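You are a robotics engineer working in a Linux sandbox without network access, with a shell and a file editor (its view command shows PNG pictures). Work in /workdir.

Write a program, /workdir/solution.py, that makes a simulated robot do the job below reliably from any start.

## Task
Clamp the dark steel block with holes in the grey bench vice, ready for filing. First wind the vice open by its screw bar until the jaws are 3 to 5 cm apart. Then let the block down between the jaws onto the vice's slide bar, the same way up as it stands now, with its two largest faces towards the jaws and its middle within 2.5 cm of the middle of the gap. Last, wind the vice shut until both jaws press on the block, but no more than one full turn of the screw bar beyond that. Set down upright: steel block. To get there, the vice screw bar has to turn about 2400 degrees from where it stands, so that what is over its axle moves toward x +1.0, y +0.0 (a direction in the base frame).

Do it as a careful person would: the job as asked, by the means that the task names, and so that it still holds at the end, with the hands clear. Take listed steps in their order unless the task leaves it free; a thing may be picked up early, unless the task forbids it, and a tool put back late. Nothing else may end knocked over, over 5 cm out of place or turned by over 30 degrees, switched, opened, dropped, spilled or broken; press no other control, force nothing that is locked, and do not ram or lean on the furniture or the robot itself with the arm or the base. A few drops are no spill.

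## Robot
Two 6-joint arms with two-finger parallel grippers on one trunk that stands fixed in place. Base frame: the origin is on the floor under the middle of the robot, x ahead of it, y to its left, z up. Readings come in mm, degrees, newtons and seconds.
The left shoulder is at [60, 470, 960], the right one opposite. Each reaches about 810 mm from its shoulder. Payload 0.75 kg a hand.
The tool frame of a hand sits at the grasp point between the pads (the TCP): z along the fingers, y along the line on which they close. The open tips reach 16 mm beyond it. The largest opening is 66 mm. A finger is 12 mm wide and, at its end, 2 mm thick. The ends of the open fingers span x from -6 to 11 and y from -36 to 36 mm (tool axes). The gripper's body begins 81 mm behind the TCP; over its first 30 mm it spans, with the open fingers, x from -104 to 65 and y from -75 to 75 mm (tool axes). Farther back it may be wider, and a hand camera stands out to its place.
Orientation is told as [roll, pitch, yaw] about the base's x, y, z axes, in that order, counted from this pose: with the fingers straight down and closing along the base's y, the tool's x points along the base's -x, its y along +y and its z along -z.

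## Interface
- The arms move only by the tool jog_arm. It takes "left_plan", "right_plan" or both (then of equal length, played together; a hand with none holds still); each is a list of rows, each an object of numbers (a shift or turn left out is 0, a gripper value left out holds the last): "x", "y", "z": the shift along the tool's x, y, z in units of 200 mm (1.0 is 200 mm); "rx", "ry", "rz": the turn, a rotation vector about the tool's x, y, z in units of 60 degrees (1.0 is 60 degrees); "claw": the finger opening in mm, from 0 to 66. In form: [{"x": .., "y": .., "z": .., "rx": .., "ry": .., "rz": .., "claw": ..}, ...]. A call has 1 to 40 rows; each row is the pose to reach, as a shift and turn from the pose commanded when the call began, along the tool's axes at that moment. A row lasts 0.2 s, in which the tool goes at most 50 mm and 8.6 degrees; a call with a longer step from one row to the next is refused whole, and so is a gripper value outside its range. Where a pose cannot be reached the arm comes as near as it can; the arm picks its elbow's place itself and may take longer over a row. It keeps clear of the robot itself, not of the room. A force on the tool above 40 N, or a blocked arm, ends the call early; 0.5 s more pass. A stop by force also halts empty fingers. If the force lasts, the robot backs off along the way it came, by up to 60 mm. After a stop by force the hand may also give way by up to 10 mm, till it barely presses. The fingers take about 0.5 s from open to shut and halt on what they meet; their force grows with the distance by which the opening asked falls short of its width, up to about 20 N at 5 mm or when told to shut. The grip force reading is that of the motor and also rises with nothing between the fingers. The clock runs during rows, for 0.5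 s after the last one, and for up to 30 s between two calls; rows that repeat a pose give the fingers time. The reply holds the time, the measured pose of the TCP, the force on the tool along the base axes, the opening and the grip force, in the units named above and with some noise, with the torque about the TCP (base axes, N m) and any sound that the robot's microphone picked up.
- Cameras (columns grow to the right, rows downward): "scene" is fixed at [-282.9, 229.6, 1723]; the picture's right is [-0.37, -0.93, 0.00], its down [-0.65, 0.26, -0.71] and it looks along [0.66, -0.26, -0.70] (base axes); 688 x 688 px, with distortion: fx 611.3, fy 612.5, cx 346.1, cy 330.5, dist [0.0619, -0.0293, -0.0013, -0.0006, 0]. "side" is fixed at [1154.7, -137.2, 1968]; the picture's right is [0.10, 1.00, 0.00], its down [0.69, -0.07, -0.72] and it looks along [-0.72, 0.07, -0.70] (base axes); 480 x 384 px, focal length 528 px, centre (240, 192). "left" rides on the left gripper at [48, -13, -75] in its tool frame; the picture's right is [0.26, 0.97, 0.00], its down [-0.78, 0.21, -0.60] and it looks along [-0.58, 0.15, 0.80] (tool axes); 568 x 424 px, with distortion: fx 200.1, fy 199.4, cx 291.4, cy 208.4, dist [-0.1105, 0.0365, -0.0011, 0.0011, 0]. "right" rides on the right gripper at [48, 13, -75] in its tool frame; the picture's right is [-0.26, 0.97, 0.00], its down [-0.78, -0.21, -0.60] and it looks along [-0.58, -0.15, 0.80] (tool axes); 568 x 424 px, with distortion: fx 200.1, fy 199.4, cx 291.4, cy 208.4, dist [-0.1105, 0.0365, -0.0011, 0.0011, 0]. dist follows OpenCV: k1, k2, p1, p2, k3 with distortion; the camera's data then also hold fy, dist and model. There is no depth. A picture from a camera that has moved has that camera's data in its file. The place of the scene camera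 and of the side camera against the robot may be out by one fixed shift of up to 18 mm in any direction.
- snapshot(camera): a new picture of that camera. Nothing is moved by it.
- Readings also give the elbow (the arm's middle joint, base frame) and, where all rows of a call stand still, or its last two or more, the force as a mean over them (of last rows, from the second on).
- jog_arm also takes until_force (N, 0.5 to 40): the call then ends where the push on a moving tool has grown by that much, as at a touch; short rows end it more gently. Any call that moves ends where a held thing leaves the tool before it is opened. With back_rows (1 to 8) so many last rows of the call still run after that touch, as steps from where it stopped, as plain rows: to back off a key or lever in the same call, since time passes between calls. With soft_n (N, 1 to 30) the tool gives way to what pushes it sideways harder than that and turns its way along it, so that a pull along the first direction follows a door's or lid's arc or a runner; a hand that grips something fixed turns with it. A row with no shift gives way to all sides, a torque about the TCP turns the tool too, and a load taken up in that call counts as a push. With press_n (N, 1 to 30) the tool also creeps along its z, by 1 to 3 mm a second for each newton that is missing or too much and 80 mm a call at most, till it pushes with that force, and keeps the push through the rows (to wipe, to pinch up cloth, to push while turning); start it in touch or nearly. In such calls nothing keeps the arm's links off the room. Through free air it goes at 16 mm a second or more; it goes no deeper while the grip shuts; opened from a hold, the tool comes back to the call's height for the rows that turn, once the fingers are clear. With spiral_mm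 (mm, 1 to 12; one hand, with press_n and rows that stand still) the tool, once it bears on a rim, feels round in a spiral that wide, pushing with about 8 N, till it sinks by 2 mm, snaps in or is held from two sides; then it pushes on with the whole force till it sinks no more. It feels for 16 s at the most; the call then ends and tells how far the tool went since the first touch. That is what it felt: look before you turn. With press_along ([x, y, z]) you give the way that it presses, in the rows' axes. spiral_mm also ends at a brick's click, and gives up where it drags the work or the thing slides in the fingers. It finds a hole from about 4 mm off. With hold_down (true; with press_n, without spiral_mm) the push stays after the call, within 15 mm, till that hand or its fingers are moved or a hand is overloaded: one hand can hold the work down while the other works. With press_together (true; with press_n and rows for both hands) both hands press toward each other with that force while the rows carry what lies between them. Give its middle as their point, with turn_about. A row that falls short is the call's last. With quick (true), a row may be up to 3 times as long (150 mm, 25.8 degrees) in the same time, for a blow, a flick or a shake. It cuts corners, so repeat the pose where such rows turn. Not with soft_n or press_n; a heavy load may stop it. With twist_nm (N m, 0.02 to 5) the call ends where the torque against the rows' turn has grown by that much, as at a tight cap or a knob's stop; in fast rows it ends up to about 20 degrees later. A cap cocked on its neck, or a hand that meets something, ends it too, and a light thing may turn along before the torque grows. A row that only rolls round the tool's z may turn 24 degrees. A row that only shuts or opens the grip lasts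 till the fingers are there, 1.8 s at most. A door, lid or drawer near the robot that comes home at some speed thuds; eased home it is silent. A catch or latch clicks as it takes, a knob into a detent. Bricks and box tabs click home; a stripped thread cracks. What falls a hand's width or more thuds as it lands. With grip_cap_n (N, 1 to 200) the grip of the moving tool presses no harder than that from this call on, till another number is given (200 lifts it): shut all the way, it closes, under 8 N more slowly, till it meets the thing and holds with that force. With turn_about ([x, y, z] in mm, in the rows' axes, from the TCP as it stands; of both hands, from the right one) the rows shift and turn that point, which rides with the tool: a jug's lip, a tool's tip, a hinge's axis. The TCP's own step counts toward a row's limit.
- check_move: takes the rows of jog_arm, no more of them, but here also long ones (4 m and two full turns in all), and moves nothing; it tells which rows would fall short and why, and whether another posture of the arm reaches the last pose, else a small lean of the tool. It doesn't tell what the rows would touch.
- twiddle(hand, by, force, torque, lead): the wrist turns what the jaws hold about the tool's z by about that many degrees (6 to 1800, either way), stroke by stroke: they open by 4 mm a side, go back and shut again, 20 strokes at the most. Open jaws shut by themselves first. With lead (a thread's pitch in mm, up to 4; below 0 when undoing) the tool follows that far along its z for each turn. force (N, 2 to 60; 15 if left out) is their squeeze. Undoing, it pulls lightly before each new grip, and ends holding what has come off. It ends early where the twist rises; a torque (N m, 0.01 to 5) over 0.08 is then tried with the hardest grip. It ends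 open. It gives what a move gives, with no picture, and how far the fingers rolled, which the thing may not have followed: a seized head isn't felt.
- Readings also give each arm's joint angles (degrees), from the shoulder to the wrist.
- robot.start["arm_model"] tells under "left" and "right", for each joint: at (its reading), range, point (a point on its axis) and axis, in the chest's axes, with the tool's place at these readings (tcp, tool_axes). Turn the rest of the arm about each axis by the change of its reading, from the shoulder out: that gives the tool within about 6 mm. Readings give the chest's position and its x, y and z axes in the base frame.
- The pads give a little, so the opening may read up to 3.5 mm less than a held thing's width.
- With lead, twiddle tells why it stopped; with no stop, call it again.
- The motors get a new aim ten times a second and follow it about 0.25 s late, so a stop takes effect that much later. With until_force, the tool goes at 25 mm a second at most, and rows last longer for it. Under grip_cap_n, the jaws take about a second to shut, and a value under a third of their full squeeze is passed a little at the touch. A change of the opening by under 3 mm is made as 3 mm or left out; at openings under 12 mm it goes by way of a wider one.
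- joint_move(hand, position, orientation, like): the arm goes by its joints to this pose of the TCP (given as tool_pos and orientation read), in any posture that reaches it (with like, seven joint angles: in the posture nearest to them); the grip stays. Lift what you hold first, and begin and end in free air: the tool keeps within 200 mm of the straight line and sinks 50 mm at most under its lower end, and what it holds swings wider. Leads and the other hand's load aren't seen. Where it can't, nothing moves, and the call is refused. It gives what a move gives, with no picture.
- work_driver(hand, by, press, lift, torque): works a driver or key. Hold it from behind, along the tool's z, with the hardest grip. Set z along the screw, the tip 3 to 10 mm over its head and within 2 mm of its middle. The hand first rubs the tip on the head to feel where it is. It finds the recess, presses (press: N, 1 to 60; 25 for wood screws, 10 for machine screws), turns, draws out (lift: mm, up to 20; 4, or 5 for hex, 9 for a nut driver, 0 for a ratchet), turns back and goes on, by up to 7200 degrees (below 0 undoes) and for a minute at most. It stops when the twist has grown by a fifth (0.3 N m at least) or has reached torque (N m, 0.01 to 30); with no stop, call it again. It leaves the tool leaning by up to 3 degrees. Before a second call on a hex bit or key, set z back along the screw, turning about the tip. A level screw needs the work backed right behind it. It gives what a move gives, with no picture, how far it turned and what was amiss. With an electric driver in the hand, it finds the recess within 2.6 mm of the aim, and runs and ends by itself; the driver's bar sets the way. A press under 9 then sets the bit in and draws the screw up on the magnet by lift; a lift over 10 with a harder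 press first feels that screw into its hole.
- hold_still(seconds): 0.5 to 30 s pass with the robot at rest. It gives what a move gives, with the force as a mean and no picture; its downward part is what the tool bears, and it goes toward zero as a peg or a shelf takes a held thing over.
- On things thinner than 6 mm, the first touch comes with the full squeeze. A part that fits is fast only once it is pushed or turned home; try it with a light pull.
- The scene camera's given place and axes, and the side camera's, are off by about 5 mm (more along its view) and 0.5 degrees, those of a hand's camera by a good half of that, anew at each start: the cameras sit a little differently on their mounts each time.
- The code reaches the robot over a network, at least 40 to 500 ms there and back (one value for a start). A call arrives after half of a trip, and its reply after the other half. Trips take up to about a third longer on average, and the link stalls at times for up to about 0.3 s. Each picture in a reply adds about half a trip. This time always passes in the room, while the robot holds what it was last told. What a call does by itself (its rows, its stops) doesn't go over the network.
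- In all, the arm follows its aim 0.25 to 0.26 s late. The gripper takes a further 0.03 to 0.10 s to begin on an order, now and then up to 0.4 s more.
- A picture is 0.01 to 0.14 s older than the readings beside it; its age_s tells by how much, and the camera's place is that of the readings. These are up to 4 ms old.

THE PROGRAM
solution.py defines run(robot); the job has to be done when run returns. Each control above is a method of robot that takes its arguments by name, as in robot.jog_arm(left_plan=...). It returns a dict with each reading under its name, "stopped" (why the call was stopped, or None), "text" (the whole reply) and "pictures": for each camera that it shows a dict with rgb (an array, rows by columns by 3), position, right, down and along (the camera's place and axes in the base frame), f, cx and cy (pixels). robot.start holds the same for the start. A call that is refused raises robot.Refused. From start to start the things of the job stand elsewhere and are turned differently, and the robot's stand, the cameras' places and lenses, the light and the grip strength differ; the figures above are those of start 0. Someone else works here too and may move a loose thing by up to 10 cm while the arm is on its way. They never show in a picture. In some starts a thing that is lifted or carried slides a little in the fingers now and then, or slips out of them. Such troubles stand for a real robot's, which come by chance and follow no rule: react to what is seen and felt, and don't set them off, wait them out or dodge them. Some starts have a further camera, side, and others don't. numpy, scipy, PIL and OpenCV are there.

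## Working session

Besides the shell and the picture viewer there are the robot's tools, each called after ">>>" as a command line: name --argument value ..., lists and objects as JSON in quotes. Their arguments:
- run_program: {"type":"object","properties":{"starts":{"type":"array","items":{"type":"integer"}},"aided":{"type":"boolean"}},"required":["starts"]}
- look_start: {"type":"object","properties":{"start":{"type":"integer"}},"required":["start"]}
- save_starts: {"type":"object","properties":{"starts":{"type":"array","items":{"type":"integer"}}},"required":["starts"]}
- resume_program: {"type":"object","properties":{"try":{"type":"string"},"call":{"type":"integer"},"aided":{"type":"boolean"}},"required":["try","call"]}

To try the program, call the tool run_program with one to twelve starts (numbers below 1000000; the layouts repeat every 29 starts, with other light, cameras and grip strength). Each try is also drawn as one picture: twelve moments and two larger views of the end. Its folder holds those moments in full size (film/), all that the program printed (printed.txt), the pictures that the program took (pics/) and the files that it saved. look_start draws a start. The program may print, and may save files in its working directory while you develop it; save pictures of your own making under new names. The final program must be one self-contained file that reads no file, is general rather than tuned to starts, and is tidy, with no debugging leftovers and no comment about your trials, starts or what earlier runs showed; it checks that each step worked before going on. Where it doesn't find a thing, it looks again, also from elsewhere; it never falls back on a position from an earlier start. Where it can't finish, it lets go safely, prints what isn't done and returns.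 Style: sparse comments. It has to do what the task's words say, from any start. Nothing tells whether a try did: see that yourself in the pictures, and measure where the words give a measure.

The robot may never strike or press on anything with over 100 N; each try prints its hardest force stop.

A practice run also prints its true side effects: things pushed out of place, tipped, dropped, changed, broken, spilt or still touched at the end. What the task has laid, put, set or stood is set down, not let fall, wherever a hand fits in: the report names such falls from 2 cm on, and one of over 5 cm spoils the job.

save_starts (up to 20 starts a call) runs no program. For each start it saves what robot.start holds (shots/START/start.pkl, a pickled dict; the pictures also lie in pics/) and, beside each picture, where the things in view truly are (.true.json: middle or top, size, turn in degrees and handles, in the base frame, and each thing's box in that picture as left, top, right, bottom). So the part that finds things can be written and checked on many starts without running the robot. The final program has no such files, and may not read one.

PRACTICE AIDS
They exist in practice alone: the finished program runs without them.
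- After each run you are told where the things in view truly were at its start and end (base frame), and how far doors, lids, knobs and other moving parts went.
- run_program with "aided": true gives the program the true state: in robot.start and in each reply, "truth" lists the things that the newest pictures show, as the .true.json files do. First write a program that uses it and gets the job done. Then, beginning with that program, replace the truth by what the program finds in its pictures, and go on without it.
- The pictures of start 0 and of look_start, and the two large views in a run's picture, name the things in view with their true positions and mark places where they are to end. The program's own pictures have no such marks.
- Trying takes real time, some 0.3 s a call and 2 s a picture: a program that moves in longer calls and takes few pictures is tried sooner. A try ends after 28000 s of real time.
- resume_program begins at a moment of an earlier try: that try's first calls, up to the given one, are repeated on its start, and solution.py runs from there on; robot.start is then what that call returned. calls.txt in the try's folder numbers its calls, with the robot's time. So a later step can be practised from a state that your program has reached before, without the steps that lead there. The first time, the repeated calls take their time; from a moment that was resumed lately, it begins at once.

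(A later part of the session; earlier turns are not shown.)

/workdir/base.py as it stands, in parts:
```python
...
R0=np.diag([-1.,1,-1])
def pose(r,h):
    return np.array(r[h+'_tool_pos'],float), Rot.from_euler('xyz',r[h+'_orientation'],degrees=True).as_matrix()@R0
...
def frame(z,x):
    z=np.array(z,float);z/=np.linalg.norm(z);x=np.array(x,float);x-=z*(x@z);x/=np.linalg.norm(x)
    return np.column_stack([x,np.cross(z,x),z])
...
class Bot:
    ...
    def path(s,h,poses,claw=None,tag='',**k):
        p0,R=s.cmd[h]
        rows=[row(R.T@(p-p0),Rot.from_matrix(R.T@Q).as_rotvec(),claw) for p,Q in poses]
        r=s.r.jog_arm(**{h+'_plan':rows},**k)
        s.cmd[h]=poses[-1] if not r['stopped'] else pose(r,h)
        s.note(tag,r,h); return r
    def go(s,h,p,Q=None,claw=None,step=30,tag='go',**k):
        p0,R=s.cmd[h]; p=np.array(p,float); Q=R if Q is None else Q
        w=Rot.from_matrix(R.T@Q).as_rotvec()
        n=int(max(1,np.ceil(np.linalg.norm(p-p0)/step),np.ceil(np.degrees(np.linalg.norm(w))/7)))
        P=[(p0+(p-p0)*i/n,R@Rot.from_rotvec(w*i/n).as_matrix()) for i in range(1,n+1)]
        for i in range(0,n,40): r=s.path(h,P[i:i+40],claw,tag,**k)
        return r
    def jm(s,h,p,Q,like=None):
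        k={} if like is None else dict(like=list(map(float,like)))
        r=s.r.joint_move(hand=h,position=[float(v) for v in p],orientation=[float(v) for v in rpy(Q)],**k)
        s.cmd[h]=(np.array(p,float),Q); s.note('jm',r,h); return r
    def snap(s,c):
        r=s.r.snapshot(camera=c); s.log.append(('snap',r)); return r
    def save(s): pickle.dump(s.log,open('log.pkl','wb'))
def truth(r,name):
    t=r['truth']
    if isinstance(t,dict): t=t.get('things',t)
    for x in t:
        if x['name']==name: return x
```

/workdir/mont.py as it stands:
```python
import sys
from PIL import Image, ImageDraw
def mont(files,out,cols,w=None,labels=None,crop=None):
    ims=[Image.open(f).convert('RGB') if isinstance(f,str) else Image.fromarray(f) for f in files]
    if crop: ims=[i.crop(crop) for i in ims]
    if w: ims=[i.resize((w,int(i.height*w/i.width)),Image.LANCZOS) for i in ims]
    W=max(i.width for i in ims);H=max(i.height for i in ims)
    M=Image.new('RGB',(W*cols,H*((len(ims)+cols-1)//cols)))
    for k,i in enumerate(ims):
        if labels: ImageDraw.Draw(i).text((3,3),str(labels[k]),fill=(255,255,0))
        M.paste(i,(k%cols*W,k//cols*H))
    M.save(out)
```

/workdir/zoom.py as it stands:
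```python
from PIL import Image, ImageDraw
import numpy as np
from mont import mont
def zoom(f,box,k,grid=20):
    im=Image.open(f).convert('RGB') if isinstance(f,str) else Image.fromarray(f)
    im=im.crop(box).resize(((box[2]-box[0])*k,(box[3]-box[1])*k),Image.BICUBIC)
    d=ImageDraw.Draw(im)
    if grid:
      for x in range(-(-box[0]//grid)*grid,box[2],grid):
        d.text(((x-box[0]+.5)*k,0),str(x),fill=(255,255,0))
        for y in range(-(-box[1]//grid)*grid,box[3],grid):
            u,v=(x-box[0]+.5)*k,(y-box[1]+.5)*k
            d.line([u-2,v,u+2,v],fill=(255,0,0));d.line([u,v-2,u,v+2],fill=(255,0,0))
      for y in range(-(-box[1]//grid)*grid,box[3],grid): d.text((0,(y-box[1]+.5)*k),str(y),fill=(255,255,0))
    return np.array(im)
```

View /workdir/v/a.png

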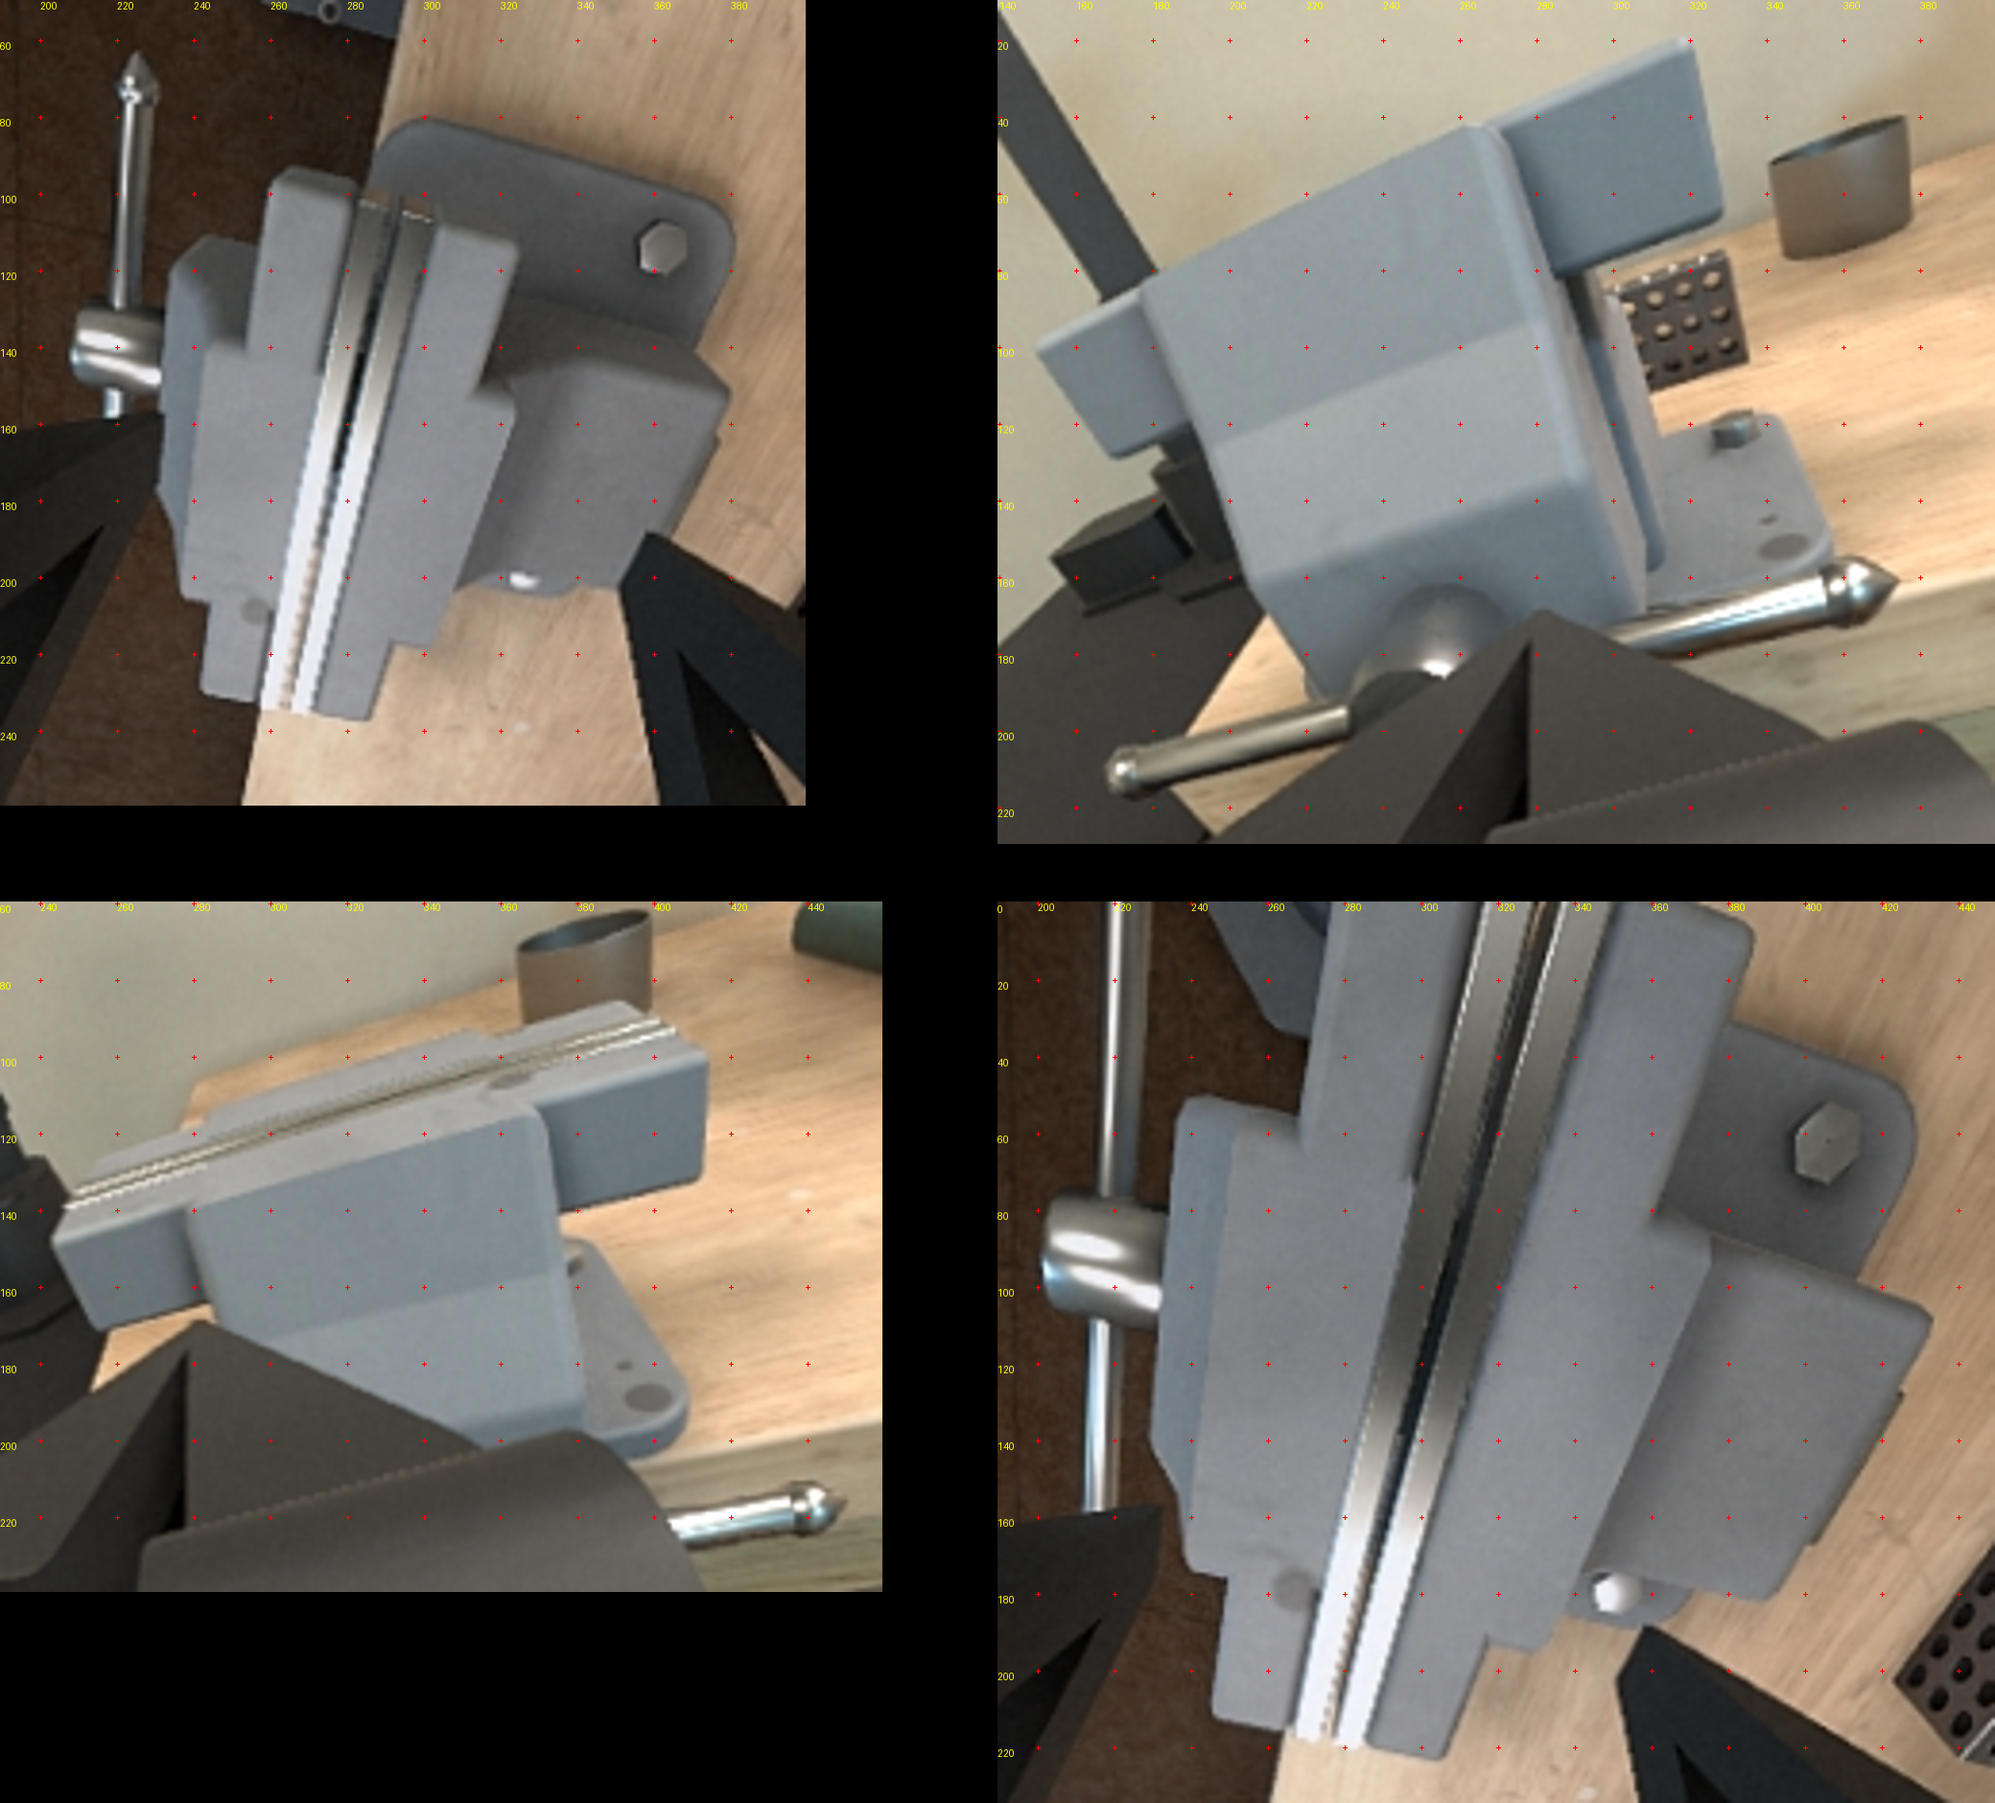

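```bash
cd /workdir; cat > ba.py <<'E'
import numpy as np, json, cv2
from scipy.optimize import least_squares
from scipy.spatial.transform import Rotation as Rot
P='runs/003_start0/pics/'
def cam(f):
    j=json.load(open(f)); return j
def proj(j,X,d=np.zeros(6)):
    R=Rot.from_rotvec(d[3:]).as_matrix()@np.array([j['right'],j['down'],j['along']]).T
    c=(X-np.array(j['position'])-d[:3])@R
    K=np.array([[j['f'],0,j['cx']],[0,j.get('fy',j['f']),j['cy']],[0,0,1]])
    return cv2.projectPoints(c,np.zeros(3),np.zeros(3),K,np.array(j.get('dist',[0]*5),float))[0][:,0]
par=dict(W=62,Ht=112,Hj=85,yh=20,yb=28,yb2=28,wb=32,yr=100,Hr=70,bx=55,by=85,bz=18,L=80,Lb=70,yhub=88,bw=70,by0=-10,by1=105,bt=12,yf=58,Hf=62,yk=42,Hk=82,ybar=77,Hb=20)
k=4*2016/2080
def pan(x0,y0,X0,Y0,k=k): return lambda X,Y:(x0+(X-X0)/k-.5,y0+(Y-Y0)/k-.5)
V=[]
o=np.array([350,98,880.])
V.append((cam(P+'021_left.json'),o,pan(190,50,0,0),'''-W,-yh,Ht 272 183;-W,yh,Ht 524 248;W,-yh,Ht 201 700;W,yh,Ht 374 729;-wb,-yb,Ht 207 347;wb,-yb,Ht 183 602;-wb,yb2,Ht 521 407;wb,yb2,Ht 440 655;-wb,yr,Hr 739 397;-bx,by,bz 670 251;bx,by,bz 529 585;-L,-ybar,46 138 53;0,-yhub,46 74 343;-bw,by1,bt 755 205;-bw,by0,bt 398 108;-wb,-yf,Hf 172 270'''))
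V.append((cam(P+'013_right.json'),o,pan(140,10,1008,0),'''W,-yh,Ht 1708 40;W,-yh,Hj 1742 220;-W,-yh,Ht 1048 352;-W,-yh,Hj 1122 465;wb,-yb,Ht 1512 128;-wb,-yb,Ht 1150 293;wb,-yk,Hk 1566 320;-wb,-yk,Hk 1220 455;wb,-yf,Hf 1605 480;-wb,-yf,Hf 1265 597;L,-ybar,46 1919 588;Lb,-ybar,46 1865 598;-Lb,-ybar,46 1143 779;bx,by,bz 1753 427;bw,by1,bt 1797 412;bw,by0,bt 1862 565'''))
V.append((cam(P+'018_right.json'),o,pan(230,60,0,911),'''W,-yh,Ht 716 1064;W,-yh,Hj 709 1191;-W,-yh,Ht 52 1250;-W,-yh,Hj 98 1345;W,yh,Ht 632 1010;wb,-yb,Ht 547 1120;-wb,-yb,Ht 192 1229;wb,yb2,Ht 478 1039;wb,-yk,Hk 572 1283;wb,-yf,Hf 592 1418;L,-ybar,46 857 1519;Lb,-ybar,46 822 1524'''))
V.append((cam(P+'026_left.json'),o,pan(190,0,1008,911),'''-W,yh,Ht 1776 936;W,-yh,Ht 1224 1738;W,yh,Ht 1459 1780;-wb,-yb,Ht 1247 1155;wb,-yb,Ht 1198 1585;-wb,yb2,Ht 1733 1257;wb,yb2,Ht 1560 1673;-wb,yr,Hr 1955 1328;wb,yr,Hr 1788 1619;-bx,by,bz 1848 1153;bx,by,bz 1633 1610;0,-yhub,46 1056 1265'''))
def sc(s,X0,Y0,txt):
    T=json.load(open(f'shots/{s}/pics/000_scene.true.json'))['things']
    b=np.array([t['box'] for t in T if t['name'].startswith('vice')]); c=[t for t in T if t['name']=='vice jaw'][0]['centre']
    x0,y0,x1,y1=b[:,0].min(),b[:,1].min(),b[:,2].max(),b[:,3].max()
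    cx,cy=(x0+x1)/2,(y0+y1)/2; r=max(x1-x0,y1-y0)/2+25
    V.append((cam(f'shots/{s}/pics/000_scene.json'),np.array([c[0],c[1],880.]),pan(int(cx-r),int(cy-r),X0,Y0,440/(int(cx+r)-int(cx-r))),txt))
sc(7,440,0,'-W,-yh,Ht 610 96;-W,yh,Ht 691 104;W,-yh,Ht 589 247;W,yh,Ht 676 255;W,-yh,Hj 591 278;W,yh,Hj 674 286;-L,-ybar,46 533 163;L,-ybar,46 503 345;wb,yr,Hr 820 302;-wb,yr,Hr 819 219;wb,yr,bt 813 362;bx,by,bz 771 388;wb,-yf,Hb 541 308;0,-yhub,46 499 245;bw,by1,bt 820 419;bw,by0,bt 607 398')
sc(13,880,0,'-W,-yh,Ht 987 107;W,-yh,Ht 1263 159;W,-yh,Hj 1256 200;-W,-yh,Hj 988 148;W,yh,Ht 1277 109;-W,yh,Ht 1014 61;-L,-ybar,46 931 279;L,-ybar,46 1251 348;0,-yhub,46 1083 325;wb,-yf,Hf 1172 265;-wb,-yf,Hf 1030 238;wb,-yf,Hb 1168 326;bx,by,bz 1270 198')
sc(22,0,440,'-W,-yh,Ht 139 530;W,-yh,Ht 347 636;W,-yh,Hj 347 673;W,yh,Ht 408 593;-W,yh,Ht 199 496;Lb,-ybar,46 293 798;-Lb,-ybar,46 73 675;0,-yhub,46 166 740;wb,-yf,Hb 256 762;wb,-yf,Hf 253 713')
sc(34,1320,440,'-W,-yh,Ht 1512 541;-W,yh,Ht 1585 554;W,-yh,Ht 1463 689;W,yh,Ht 1544 702;-L,-ybar,46 1447 593;L,-ybar,46 1381 770;wb,yr,Hr 1689 753;wb,yr,bt 1679 807;bx,by,bz 1635 832;wb,-yf,Hb 1429 735')
keys=list(par)
def res(x):
    p=dict(zip(keys,x)); out=[]
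    for i,(j,o,f,t) in enumerate(V):
        d=x[len(keys)+6*i:][:6]
        it=[a.split() for a in t.split(';')]
        X=np.array([eval(a[0],{},p) for a in it],float)+o
        uv=np.array([f(float(a[1]),float(a[2])) for a in it])
        out+=[(proj(j,X,d)-uv).ravel()/(1 if i<4 else .5), d/([12]*3+[.06]*3 if i<4 else [10]*3+[.008]*3)]
    return np.concatenate(out)
s=least_squares(res,np.r_[list(par.values()),np.zeros(6*len(V))],loss='soft_l1')
print({k:round(float(v),1) for k,v in zip(keys,s.x)}); D=s.x[len(keys):].reshape(-1,6); D[:,3:]*=57.3; print(D.round(1)); print(np.std(s.fun))
E
python3 ba.py
```

```text
{'W': 71.0, 'Ht': 123.8, 'Hj': 98.2, 'yh': 25.9, 'yb': 34.3, 'yb2': 37.3, 'wb': 37.2, 'yr': 115.6, 'Hr': 66.6, 'bx': 68.4, 'by': 91.5, 'bz': 20.1, 'L': 84.4, 'Lb': 76.5, 'yhub': 88.5, 'bw': 85.7, 'by0': -8.1, 'by1': 120.8, 'bt': 12.6, 'yf': 56.3, 'Hf': 69.3, 'yk': 42.7, 'Hk': 94.4, 'ybar': 76.5, 'Hb': 32.1}
[[ -6.6  -1.8   2.   -0.9   0.   -1.2]
 [-11.9  17.5 -10.3  -2.4   1.    4.7]
 [-10.   17.9 -10.1  -2.6   1.    5.1]
 [ -7.1  -2.3  -0.8  -0.7  -0.5  -1.3]
 [-22.7  13.5  -1.9  -0.6   0.   -0.5]
 [-13.8 -17.3   9.7   0.3  -0.1  -0.6]
 [  4.5   2.4  13.5  -0.1  -0.1   0. ]
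 [ -0.6  16.7  -5.7  -0.    0.1  -0.4]]
1.2755914178016614
```

```bash
cd /workdir; cat > ex2.py <<'E'
def run(robot):
    b=Bot(robot)
    hub=np.array(truth(robot.start,'vice screw bar')['centre'])
    off=np.array([18,-14,13.])
    Q=frame([0.087,1,0.044],[0,0,1])
    b.jm('right',hub+[0,-200,80],Q,like=[35,31,0,120,121,74,25])
    b.go('left',hub+[-40,80,190],R0)
    def servo(p,Q,n=4,claw=None):
        c=p.copy();C=Q
        for i in range(n):
            r=b.go('right',c,C,claw=claw); m,Mr=pose(r,'right')
            b.log.append(('cmd',(c.copy(),C.copy(),r['right_joint angles'])))
            if np.linalg.norm(p-m)<2: break
            c=c+(p-m); C=Q@Mr.T@C
    Q=Q@Rot.from_euler('z',90,degrees=True).as_matrix()
    servo(hub+off+[0,-60,0],Q); b.snap('right')
    servo(hub+off+[0,-30,0],Q); b.snap('right'); b.snap('left')
    servo(hub+off+[0,-5,0],Q,2); b.snap('right'); b.snap('left')
    b.go('right',b.cmd['right'][0],claw=0); r=b.snap('right'); b.snap('left')
    for k in range(6):
        r=b.go('right',b.cmd['right'][0],b.cmd['right'][1]@Rot.from_euler('z',(30 if 1 else -30)*(1 if k<2 else -1),degrees=True).as_matrix())
        r=b.snap('left'); print(truth(r,'vice screw bar')['now'],truth(r,'vice jaw')['now'])
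    b.save()
E
cat base.py ex2.py > solution.py
```

```text
(no output)
```

```bash
cd /workdir; sed -i "s/Q=Q@Rot.from_euler('z',90/Q=Q@Rot.from_euler('z',-90/; s/(30 if 1 else -30)\*(1 if k<2 else -1)/30/" ex2.py; cat base.py ex2.py > solution.py
```

```text
(no output)
```

>>> run_program --starts '[0]' --aided true

```text
start 0: the program ran to its end; ended at 32 s after 28 calls; force stops 0; side effects: vice screw is still touched; picture: runs/004_start0/film.png
truly, at the start (base frame, mm): vice screw bar middle [350.0, 23.0, 926.0], turned to -0.0 degrees (shut 0.0, open 200.0); steel setup block middle [397.0, 337.0, 905.0], turned 0.0 degrees; vice jaw middle [350.0, 98.0, 950.0], slid to -0.0 (shut 0.0, open 80.0)
truly, at the end (base frame, mm): vice screw bar middle [350.0, 20.0, 926.0], turned to 178.3 degrees (shut 0.0, open 200.0); steel setup block middle [397.0, 337.0, 905.0], turned 0.0 degrees; vice jaw middle [350.0, 95.0, 950.0], slid to 3.0 (shut 0.0, open 80.0)
truly, parts that move: vice screw bar turns from 0 (shut) to 200 (open) degrees: -0 at the start, -0 to 178.3 on the way, 178.3 at the end; vice jaw slides from 0 (shut) to 80 (open) mm: -0 at the start, -0 to 3 on the way, 3 at the end
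jm t 3.1 [350.1, -177.6, 1006.7] [168.1, 87.7, 73.3] F [1.9, -0.5, 5.6] T [0.2, -0.12, 0.29] o 66.0 0.1 q [18.9, 11.0, 0.0, 133.7, 110.9, 78.5, 32.2] None []
go t 4.9 [309.3, 104.4, 1116.6] [0.0, -0.1, 0.0] F [-11.5, 16.8, -13.4] T [-0.42, -0.15, -0.06] o 66.0 0.0 q [55.7, 19.8, 0.0, 51.9, 0.0, 108.3, 55.6] None []
go t 8.3 [366.3, -53.8, 934.1] [91.8, 1.0, -4.9] F [-8.6, -8.0, 7.6] T [0.09, -0.01, 0.19] o 66.0 0.1 q [36.9, 31.5, 0.0, 117.5, 128.2, 71.6, -65.1] None []
go t 9.3 [368.2, -50.8, 937.1] [92.3, -0.2, -4.9] F [-10.1, -7.0, 5.1] T [-0.13, -0.03, 0.07] o 66.0 0.0 q [37.1, 31.6, 0.0, 116.8, 128.4, 71.6, -65.9] None []
go t 10.8 [365.4, -24.9, 934.3] [91.8, 0.6, -4.7] F [-9.1, -9.2, 6.8] T [0.23, -0.1, 0.2] o 66.0 0.2 q [40.4, 33.3, 0.0, 113.3, 130.8, 68.7, -64.8] None []
go t 11.8 [368.0, -20.2, 937.2] [92.2, 0.5, -5.2] F [-8.4, -9.3, 5.2] T [0.24, -0.07, 0.26] o 66.0 0.1 q [40.9, 33.4, 0.0, 112.4, 131.7, 68.1, -64.8] None []
go t 13.8 [365.2, 0.5, 933.6] [91.8, 0.2, -4.7] F [-9.4, -10.4, 5.4] T [0.24, -0.15, 0.22] o 66.0 0.1 q [43.2, 35.2, 0.0, 109.1, 132.8, 66.0, -64.4] None []
go t 14.8 [368.2, 4.8, 936.9] [92.3, 0.6, -5.1] F [-8.8, -10.5, 4.8] T [0.24, -0.11, 0.26] o 66.0 0.0 q [43.5, 35.4, 0.0, 108.1, 133.5, 65.5, -63.8] None []
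go t 17.0 [368.7, 5.3, 934.9] [92.0, 0.6, -5.1] F [-8.3, -9.5, 5.2] T [-0.28, 0.15, -0.13] o 29.3 20.3 q [43.6, 35.6, 0.0, 108.0, 133.4, 65.3, -63.8] None []
go t 19.7 [369.3, 5.1, 937.3] [92.9, 29.3, -3.6] F [-4.9, -11.0, 3.1] T [-0.49, -0.2, 0.17] o 29.3 20.2 q [43.4, 35.6, 0.0, 107.8, 133.4, 65.8, -35.0] None []
28.7 0.5
go t 22.0 [371.1, 4.3, 939.2] [95.7, 59.4, -0.3] F [-7.3, -12.0, 7.0] T [-0.21, -0.15, 0.02] o 29.3 20.1 q [43.3, 35.6, 0.0, 107.7, 133.6, 66.0, -4.8] None []
58.7 1.0
go t 24.4 [373.3, 3.8, 939.7] [172.2, 87.0, 76.6] F [-4.2, -11.1, 4.6] T [0.32, -0.24, 0.3] o 29.3 20.0 q [43.2, 35.6, 0.0, 107.7, 133.9, 66.0, 25.1] None []
88.8 1.5
go t 26.7 [375.4, 3.2, 939.0] [-95.7, 60.5, 169.1] F [1.1, -4.8, 5.0] T [0.13, -0.25, 0.37] o 29.3 19.7 q [43.0, 35.6, 0.0, 107.6, 134.0, 65.7, 54.9] None []
118.2 2.0
go t 29.0 [377.0, 2.6, 937.4] [-92.8, 30.2, 172.4] F [-5.0, -8.4, 4.3] T [0.13, -0.13, -0.12] o 29.3 20.2 q [42.9, 35.6, 0.0, 107.6, 134.0, 65.3, 85.2] None []
148.5 2.5
go t 31.5 [377.2, 2.2, 935.3] [-92.2, 0.2, 173.8] F [0.3, -4.0, 4.4] T [-0.58, -0.11, -0.08] o 29.3 20.1 q [42.8, 35.8, 0.0, 107.5, 133.8, 65.1, 115.3] None []
178.3 3.0
```

```bash
cd /workdir; python3 -c "
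from mont import *
import glob
f=sorted(glob.glob('runs/004_start0/pics/*.png'))[4:];print(len(f))
f=[f[i] for i in (0,1,3,5,6,9)]
mont(f,'v/a.png',3,None,[x[-13:] for x in f])
"
```

```text
13
```

View /workdir/v/a.png

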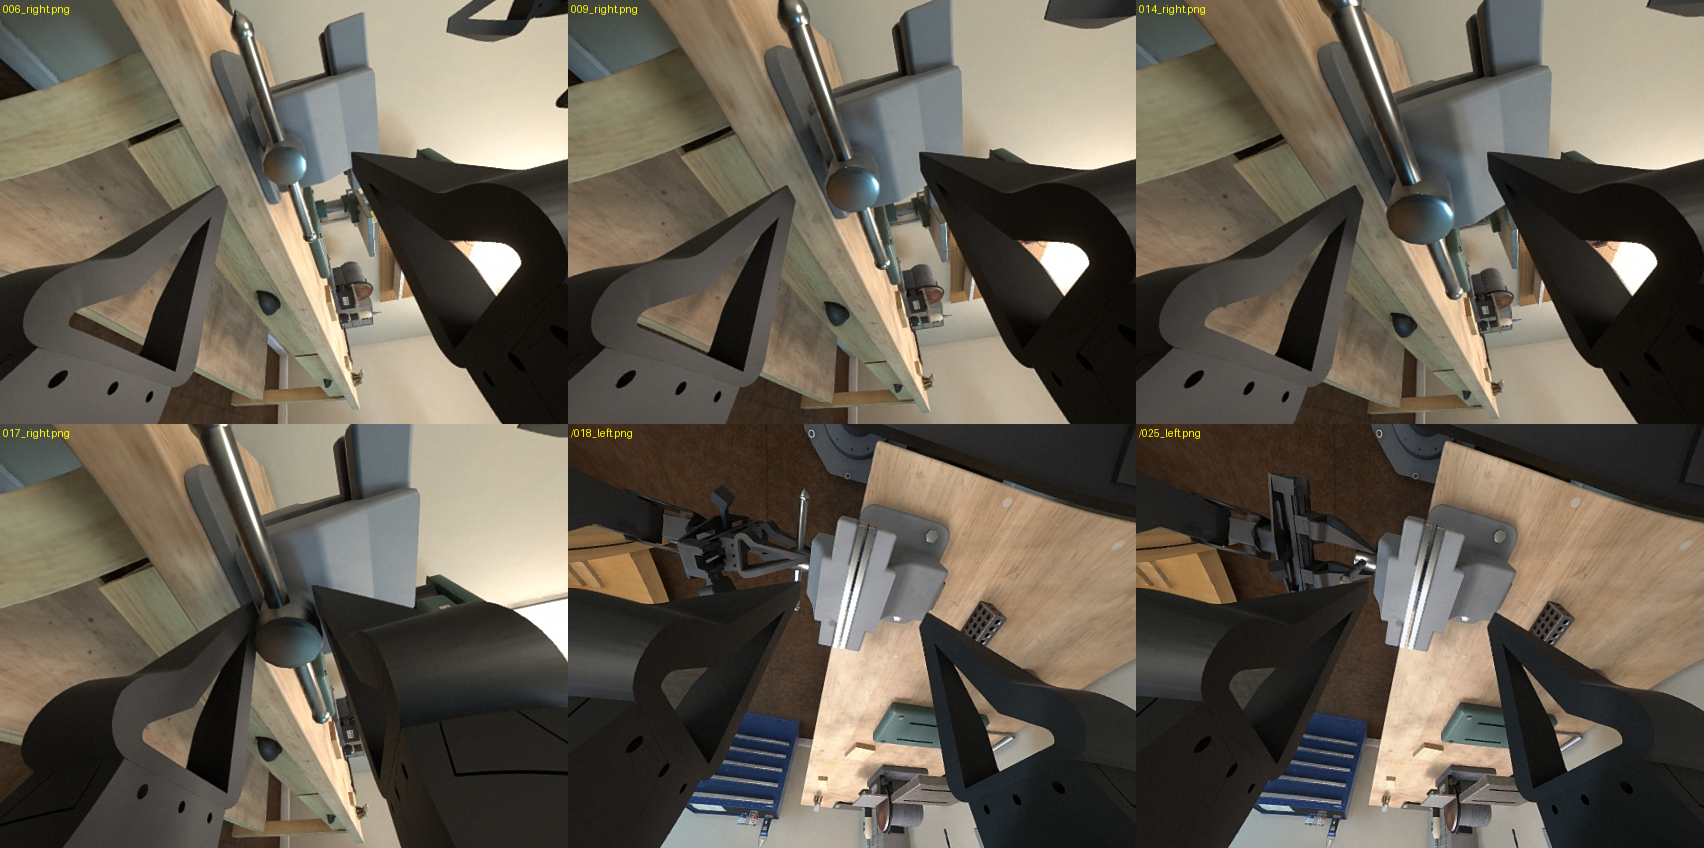

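```bash
cd /workdir; cat > ex3.py <<'E'
def rz(a): return Rot.from_euler('z',a,degrees=True).as_matrix()
def run(robot):
    b=Bot(robot)
    hub=np.array(truth(robot.start,'vice screw bar')['centre'])
    off=np.array([23,-14,11.])
    Q=frame([0.087,1,0.044],[0,0,1])
    b.jm('right',hub+[0,-200,80],Q,like=[35,31,0,120,121,74,25])
    b.go('left',hub+[-40,80,190],R0)
    corr=np.zeros(3)
    def servo(p,Q,n=4,claw=None):
        nonlocal corr
        for i in range(n):
            r=b.go('right',p+corr,Q,claw=claw,tag='servo'); m,Mr=pose(r,'right')
            b.log.append(('cmd',(p+corr,Q,r['right_joint angles'])))
            if np.linalg.norm(p-m)<2.5: break
            corr=corr+(p-m)
    Q=Q@rz(-90)
    servo(hub+off+[0,-60,0],Q)
    for k in range(15):
        p=hub+off+[0,-3-3*k,0]
        servo(p,Q,2)
        b.go('right',b.cmd['right'][0],claw=0,tag='shut')
        c=b.cmd['right'][0]
        b.path('right',[(c+[0,-3*i/12,0],Q@rz(15*i)) for i in range(1,13)],tag='roll')
        c=b.cmd['right'][0]
        b.path('right',[(c,Q@rz(180))]*3+[(c+[0,-22*i,0],Q@rz(180)) for i in (1,2,2)],claw=66,tag='back')
        c=b.cmd['right'][0]
        r=b.path('right',[(c,Q@rz(180-20*i)) for i in range(1,10)],tag='unroll')
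        if k%4==0 or k==14:
            r=b.snap('right');r=b.snap('left'); print(truth(r,'vice screw bar')['now'],truth(r,'vice jaw')['now'])
    b.go('right',hub+[0,-180,60],Q@rz(90)); b.snap('right')
    b.go('right',hub+[80,-120,130]); b.snap('right')
    b.go('left',hub+[-40,55,170],R0); b.snap('left')
    b.go('left',hub+[-100,55,130],R0); b.snap('left')
    b.go('left',hub+[0,55,130],R0); b.snap('left')
    b.go('left',hub+[0,20,150],R0); b.snap('left')
    b.go('left',hub+[0,120,150],R0); b.snap('left');b.snap('scene'); b.snap('side')
    b.go('left',hub+[-130,55,100],frame([1,0,-.8],[-1,0,0])); b.snap('left')
    b.save()
E
cat base.py ex3.py > solution.py
```

```text
(no output)
```

>>> run_program --starts '[0]' --aided true

```text
start 0: the program ran to its end; ended at 200 s after 110 calls; force stops 0; side effects: none; picture: runs/005_start0/film.png
truly, at the start (base frame, mm): vice screw bar middle [350.0, 23.0, 926.0], turned to -0.0 degrees (shut 0.0, open 200.0); steel setup block middle [397.0, 337.0, 905.0], turned 0.0 degrees; vice jaw middle [350.0, 98.0, 950.0], slid to -0.0 (shut 0.0, open 80.0)
truly, at the end (base frame, mm): vice screw bar middle [350.0, -21.0, 926.0], turned to 2657.2 degrees (shut 0.0, open 200.0); steel setup block middle [397.0, 337.0, 905.0], turned 0.0 degrees; vice jaw middle [350.0, 53.0, 950.0], slid to 44.3 (shut 0.0, open 80.0)
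truly, parts that move: vice screw bar turns from 0 (shut) to 200 (open) degrees: -0 at the start, -0 to 2657.2 on the way, 2657.2 at the end; vice jaw slides from 0 (shut) to 80 (open) mm: -0 at the start, -0 to 44.3 on the way, 44.3 at the end
 0.07] o 29.8 19.7 q [38.5, 33.1, 0.0, 113.2, 128.2, 69.6, 114.9] None []
back t 166.3 [373.2, -76.3, 922.1] [-90.8, -1.8, 175.0] F [8.9, 8.7, -11.0] T [-0.32, 0.11, -0.26] o 65.8 0.1 q [33.4, 32.1, 0.0, 119.2, 125.2, 73.4, 114.9] None []
unroll t 168.9 [372.5, -77.5, 922.5] [90.7, 2.5, -4.8] F [3.4, 2.1, -9.8] T [0.24, -0.04, 0.14] o 65.8 0.0 q [33.2, 31.9, 0.0, 119.3, 124.7, 73.5, -64.2] None []
servo t 170.1 [372.8, -36.3, 936.7] [91.8, 0.4, -4.8] F [-9.6, -8.5, 6.2] T [0.24, -0.1, 0.23] o 65.8 0.1 q [38.4, 32.6, 0.0, 113.8, 128.9, 69.3, -64.2] None []
shut t 171.6 [373.9, -35.7, 934.8] [91.7, 0.5, -5.0] F [-8.9, -8.9, 5.6] T [-0.09, -0.05, -0.21] o 29.8 19.4 q [38.5, 33.0, 0.0, 113.5, 129.0, 69.3, -64.2] None []
roll t 174.8 [371.7, -37.5, 934.7] [-91.9, 0.8, 175.8] F [1.4, -6.8, 1.3] T [-0.31, -0.26, 0.16] o 29.8 19.9 q [38.2, 33.0, 0.0, 113.7, 128.2, 70.0, 114.7] None []
back t 177.1 [373.3, -78.6, 921.3] [-90.7, -1.7, 175.2] F [11.1, 7.7, -11.9] T [-0.31, 0.1, -0.25] o 65.8 0.3 q [33.0, 32.2, 0.0, 119.3, 124.6, 73.6, 114.8] None []
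unroll t 179.7 [373.8, -80.0, 923.0] [90.9, 2.2, -4.8] F [9.3, 7.9, -10.6] T [-0.28, -0.02, 0.0] o 65.8 0.0 q [32.8, 32.0, 0.0, 119.4, 124.4, 73.9, -64.5] None []
2657.2 44.3
go t 184.1 [351.3, -156.4, 971.0] [-135.2, 88.2, 130.0] F [11.5, 6.9, -10.8] T [-0.11, 0.0, -0.19] o 65.8 0.1 q [22.7, 17.9, 0.0, 132.4, 114.9, 77.9, 27.9] None []
go t 186.3 [428.3, -100.0, 1048.1] [-164.7, 87.8, 100.4] F [-11.9, -7.5, 1.1] T [0.29, -0.03, 0.17] o 65.8 0.0 q [26.0, 18.9, 0.0, 108.9, 111.9, 67.5, 47.7] None []
go t 188.0 [310.1, 80.7, 1097.5] [0.5, 0.1, 0.0] F [-10.7, 17.5, -9.9] T [0.36, 0.24, -0.05] o 66.0 0.1 q [57.4, 24.3, 0.0, 48.6, -0.2, 107.6, 57.3] None []
go t 189.9 [251.9, 76.2, 1045.9] [1.7, 0.6, 0.1] F [9.7, -18.7, 7.3] T [0.32, 0.25, 0.0] o 66.0 0.1 q [64.1, 17.0, 0.0, 69.9, -0.2, 94.8, 64.1] None []
go t 192.0 [348.6, 79.4, 1055.9] [0.1, -0.2, 0.1] F [-14.0, 18.6, -10.5] T [-0.33, -0.23, 0.02] o 66.0 0.1 q [53.6, 27.5, 0.0, 51.6, -0.2, 101.0, 53.7] None []
go t 193.8 [351.4, 44.5, 1080.5] [-0.3, -0.4, 0.0] F [-5.1, 8.3, -2.1] T [-0.21, -0.13, -0.04] o 66.0 0.1 q [55.7, 45.4, 0.0, 14.2, -0.2, 120.0, 55.5] None []
go t 195.9 [352.3, 138.5, 1065.5] [1.4, 0.9, 0.1] F [14.1, -16.2, 8.5] T [0.37, 0.23, 0.04] o 66.0 0.1 q [48.7, 18.2, 0.0, 64.4, -0.2, 99.1, 48.7] None []
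go t 199.9 [221.0, 78.0, 1030.0] [-1.4, -51.1, 1.3] F [1.0, -2.0, 4.6] T [-0.26, 0.22, -0.27] o 66.0 0.1 q [89.2, 8.9, 0.0, 99.0, -52.7, 77.9, 104.3] None []
```

```bash
cd /workdir; python3 -c "
from mont import *
import glob
f=sorted(glob.glob('runs/005_start0/pics/*.png'))[-12:];print(f)
f=[x for x in f if 'scene' not in x and 'side' not in x][1:]
mont(f,'v/a.png',3,None,[x[-13:] for x in f])
"
```

```text
['runs/005_start0/pics/118_right.png', 'runs/005_start0/pics/119_left.png', 'runs/005_start0/pics/121_right.png', 'runs/005_start0/pics/123_right.png', 'runs/005_start0/pics/125_left.png', 'runs/005_start0/pics/128_left.png', 'runs/005_start0/pics/130_left.png', 'runs/005_start0/pics/132_left.png', 'runs/005_start0/pics/134_left.png', 'runs/005_start0/pics/135_scene.png', 'runs/005_start0/pics/136_side.png', 'runs/005_start0/pics/138_left.png']
```

View /workdir/v/a.png

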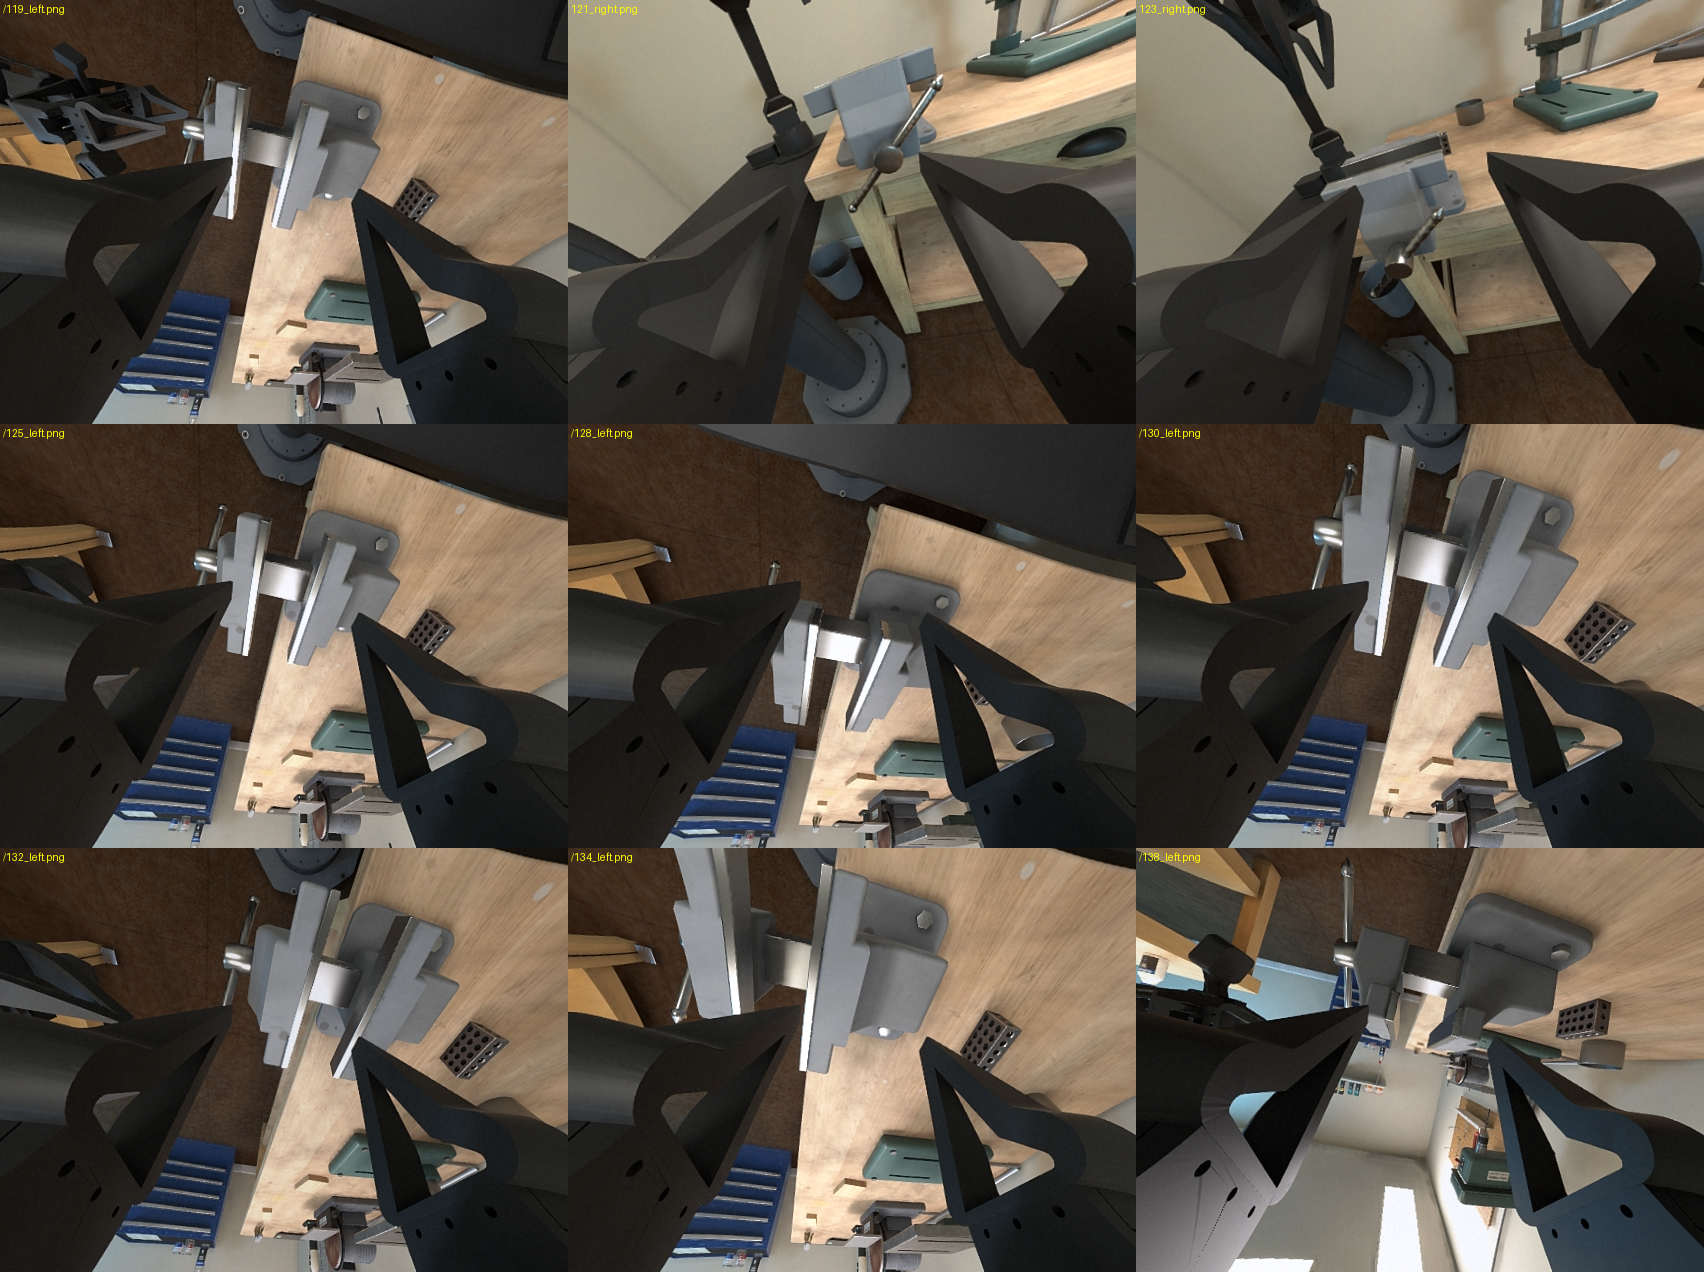

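```bash
cd /workdir; python3 -c "
from zoom import *
P='runs/005_start0/pics/'
mont([zoom(P+'138_left.png',(180,30,470,230),3),zoom(P+'134_left.png',(90,20,400,240),3),zoom(P+'135_scene.png',(200,300,400,480),4),zoom(P+'136_side.png',(230,190,380,320),5)],'v/a.png',2)
"
```

```text
(no output)
```

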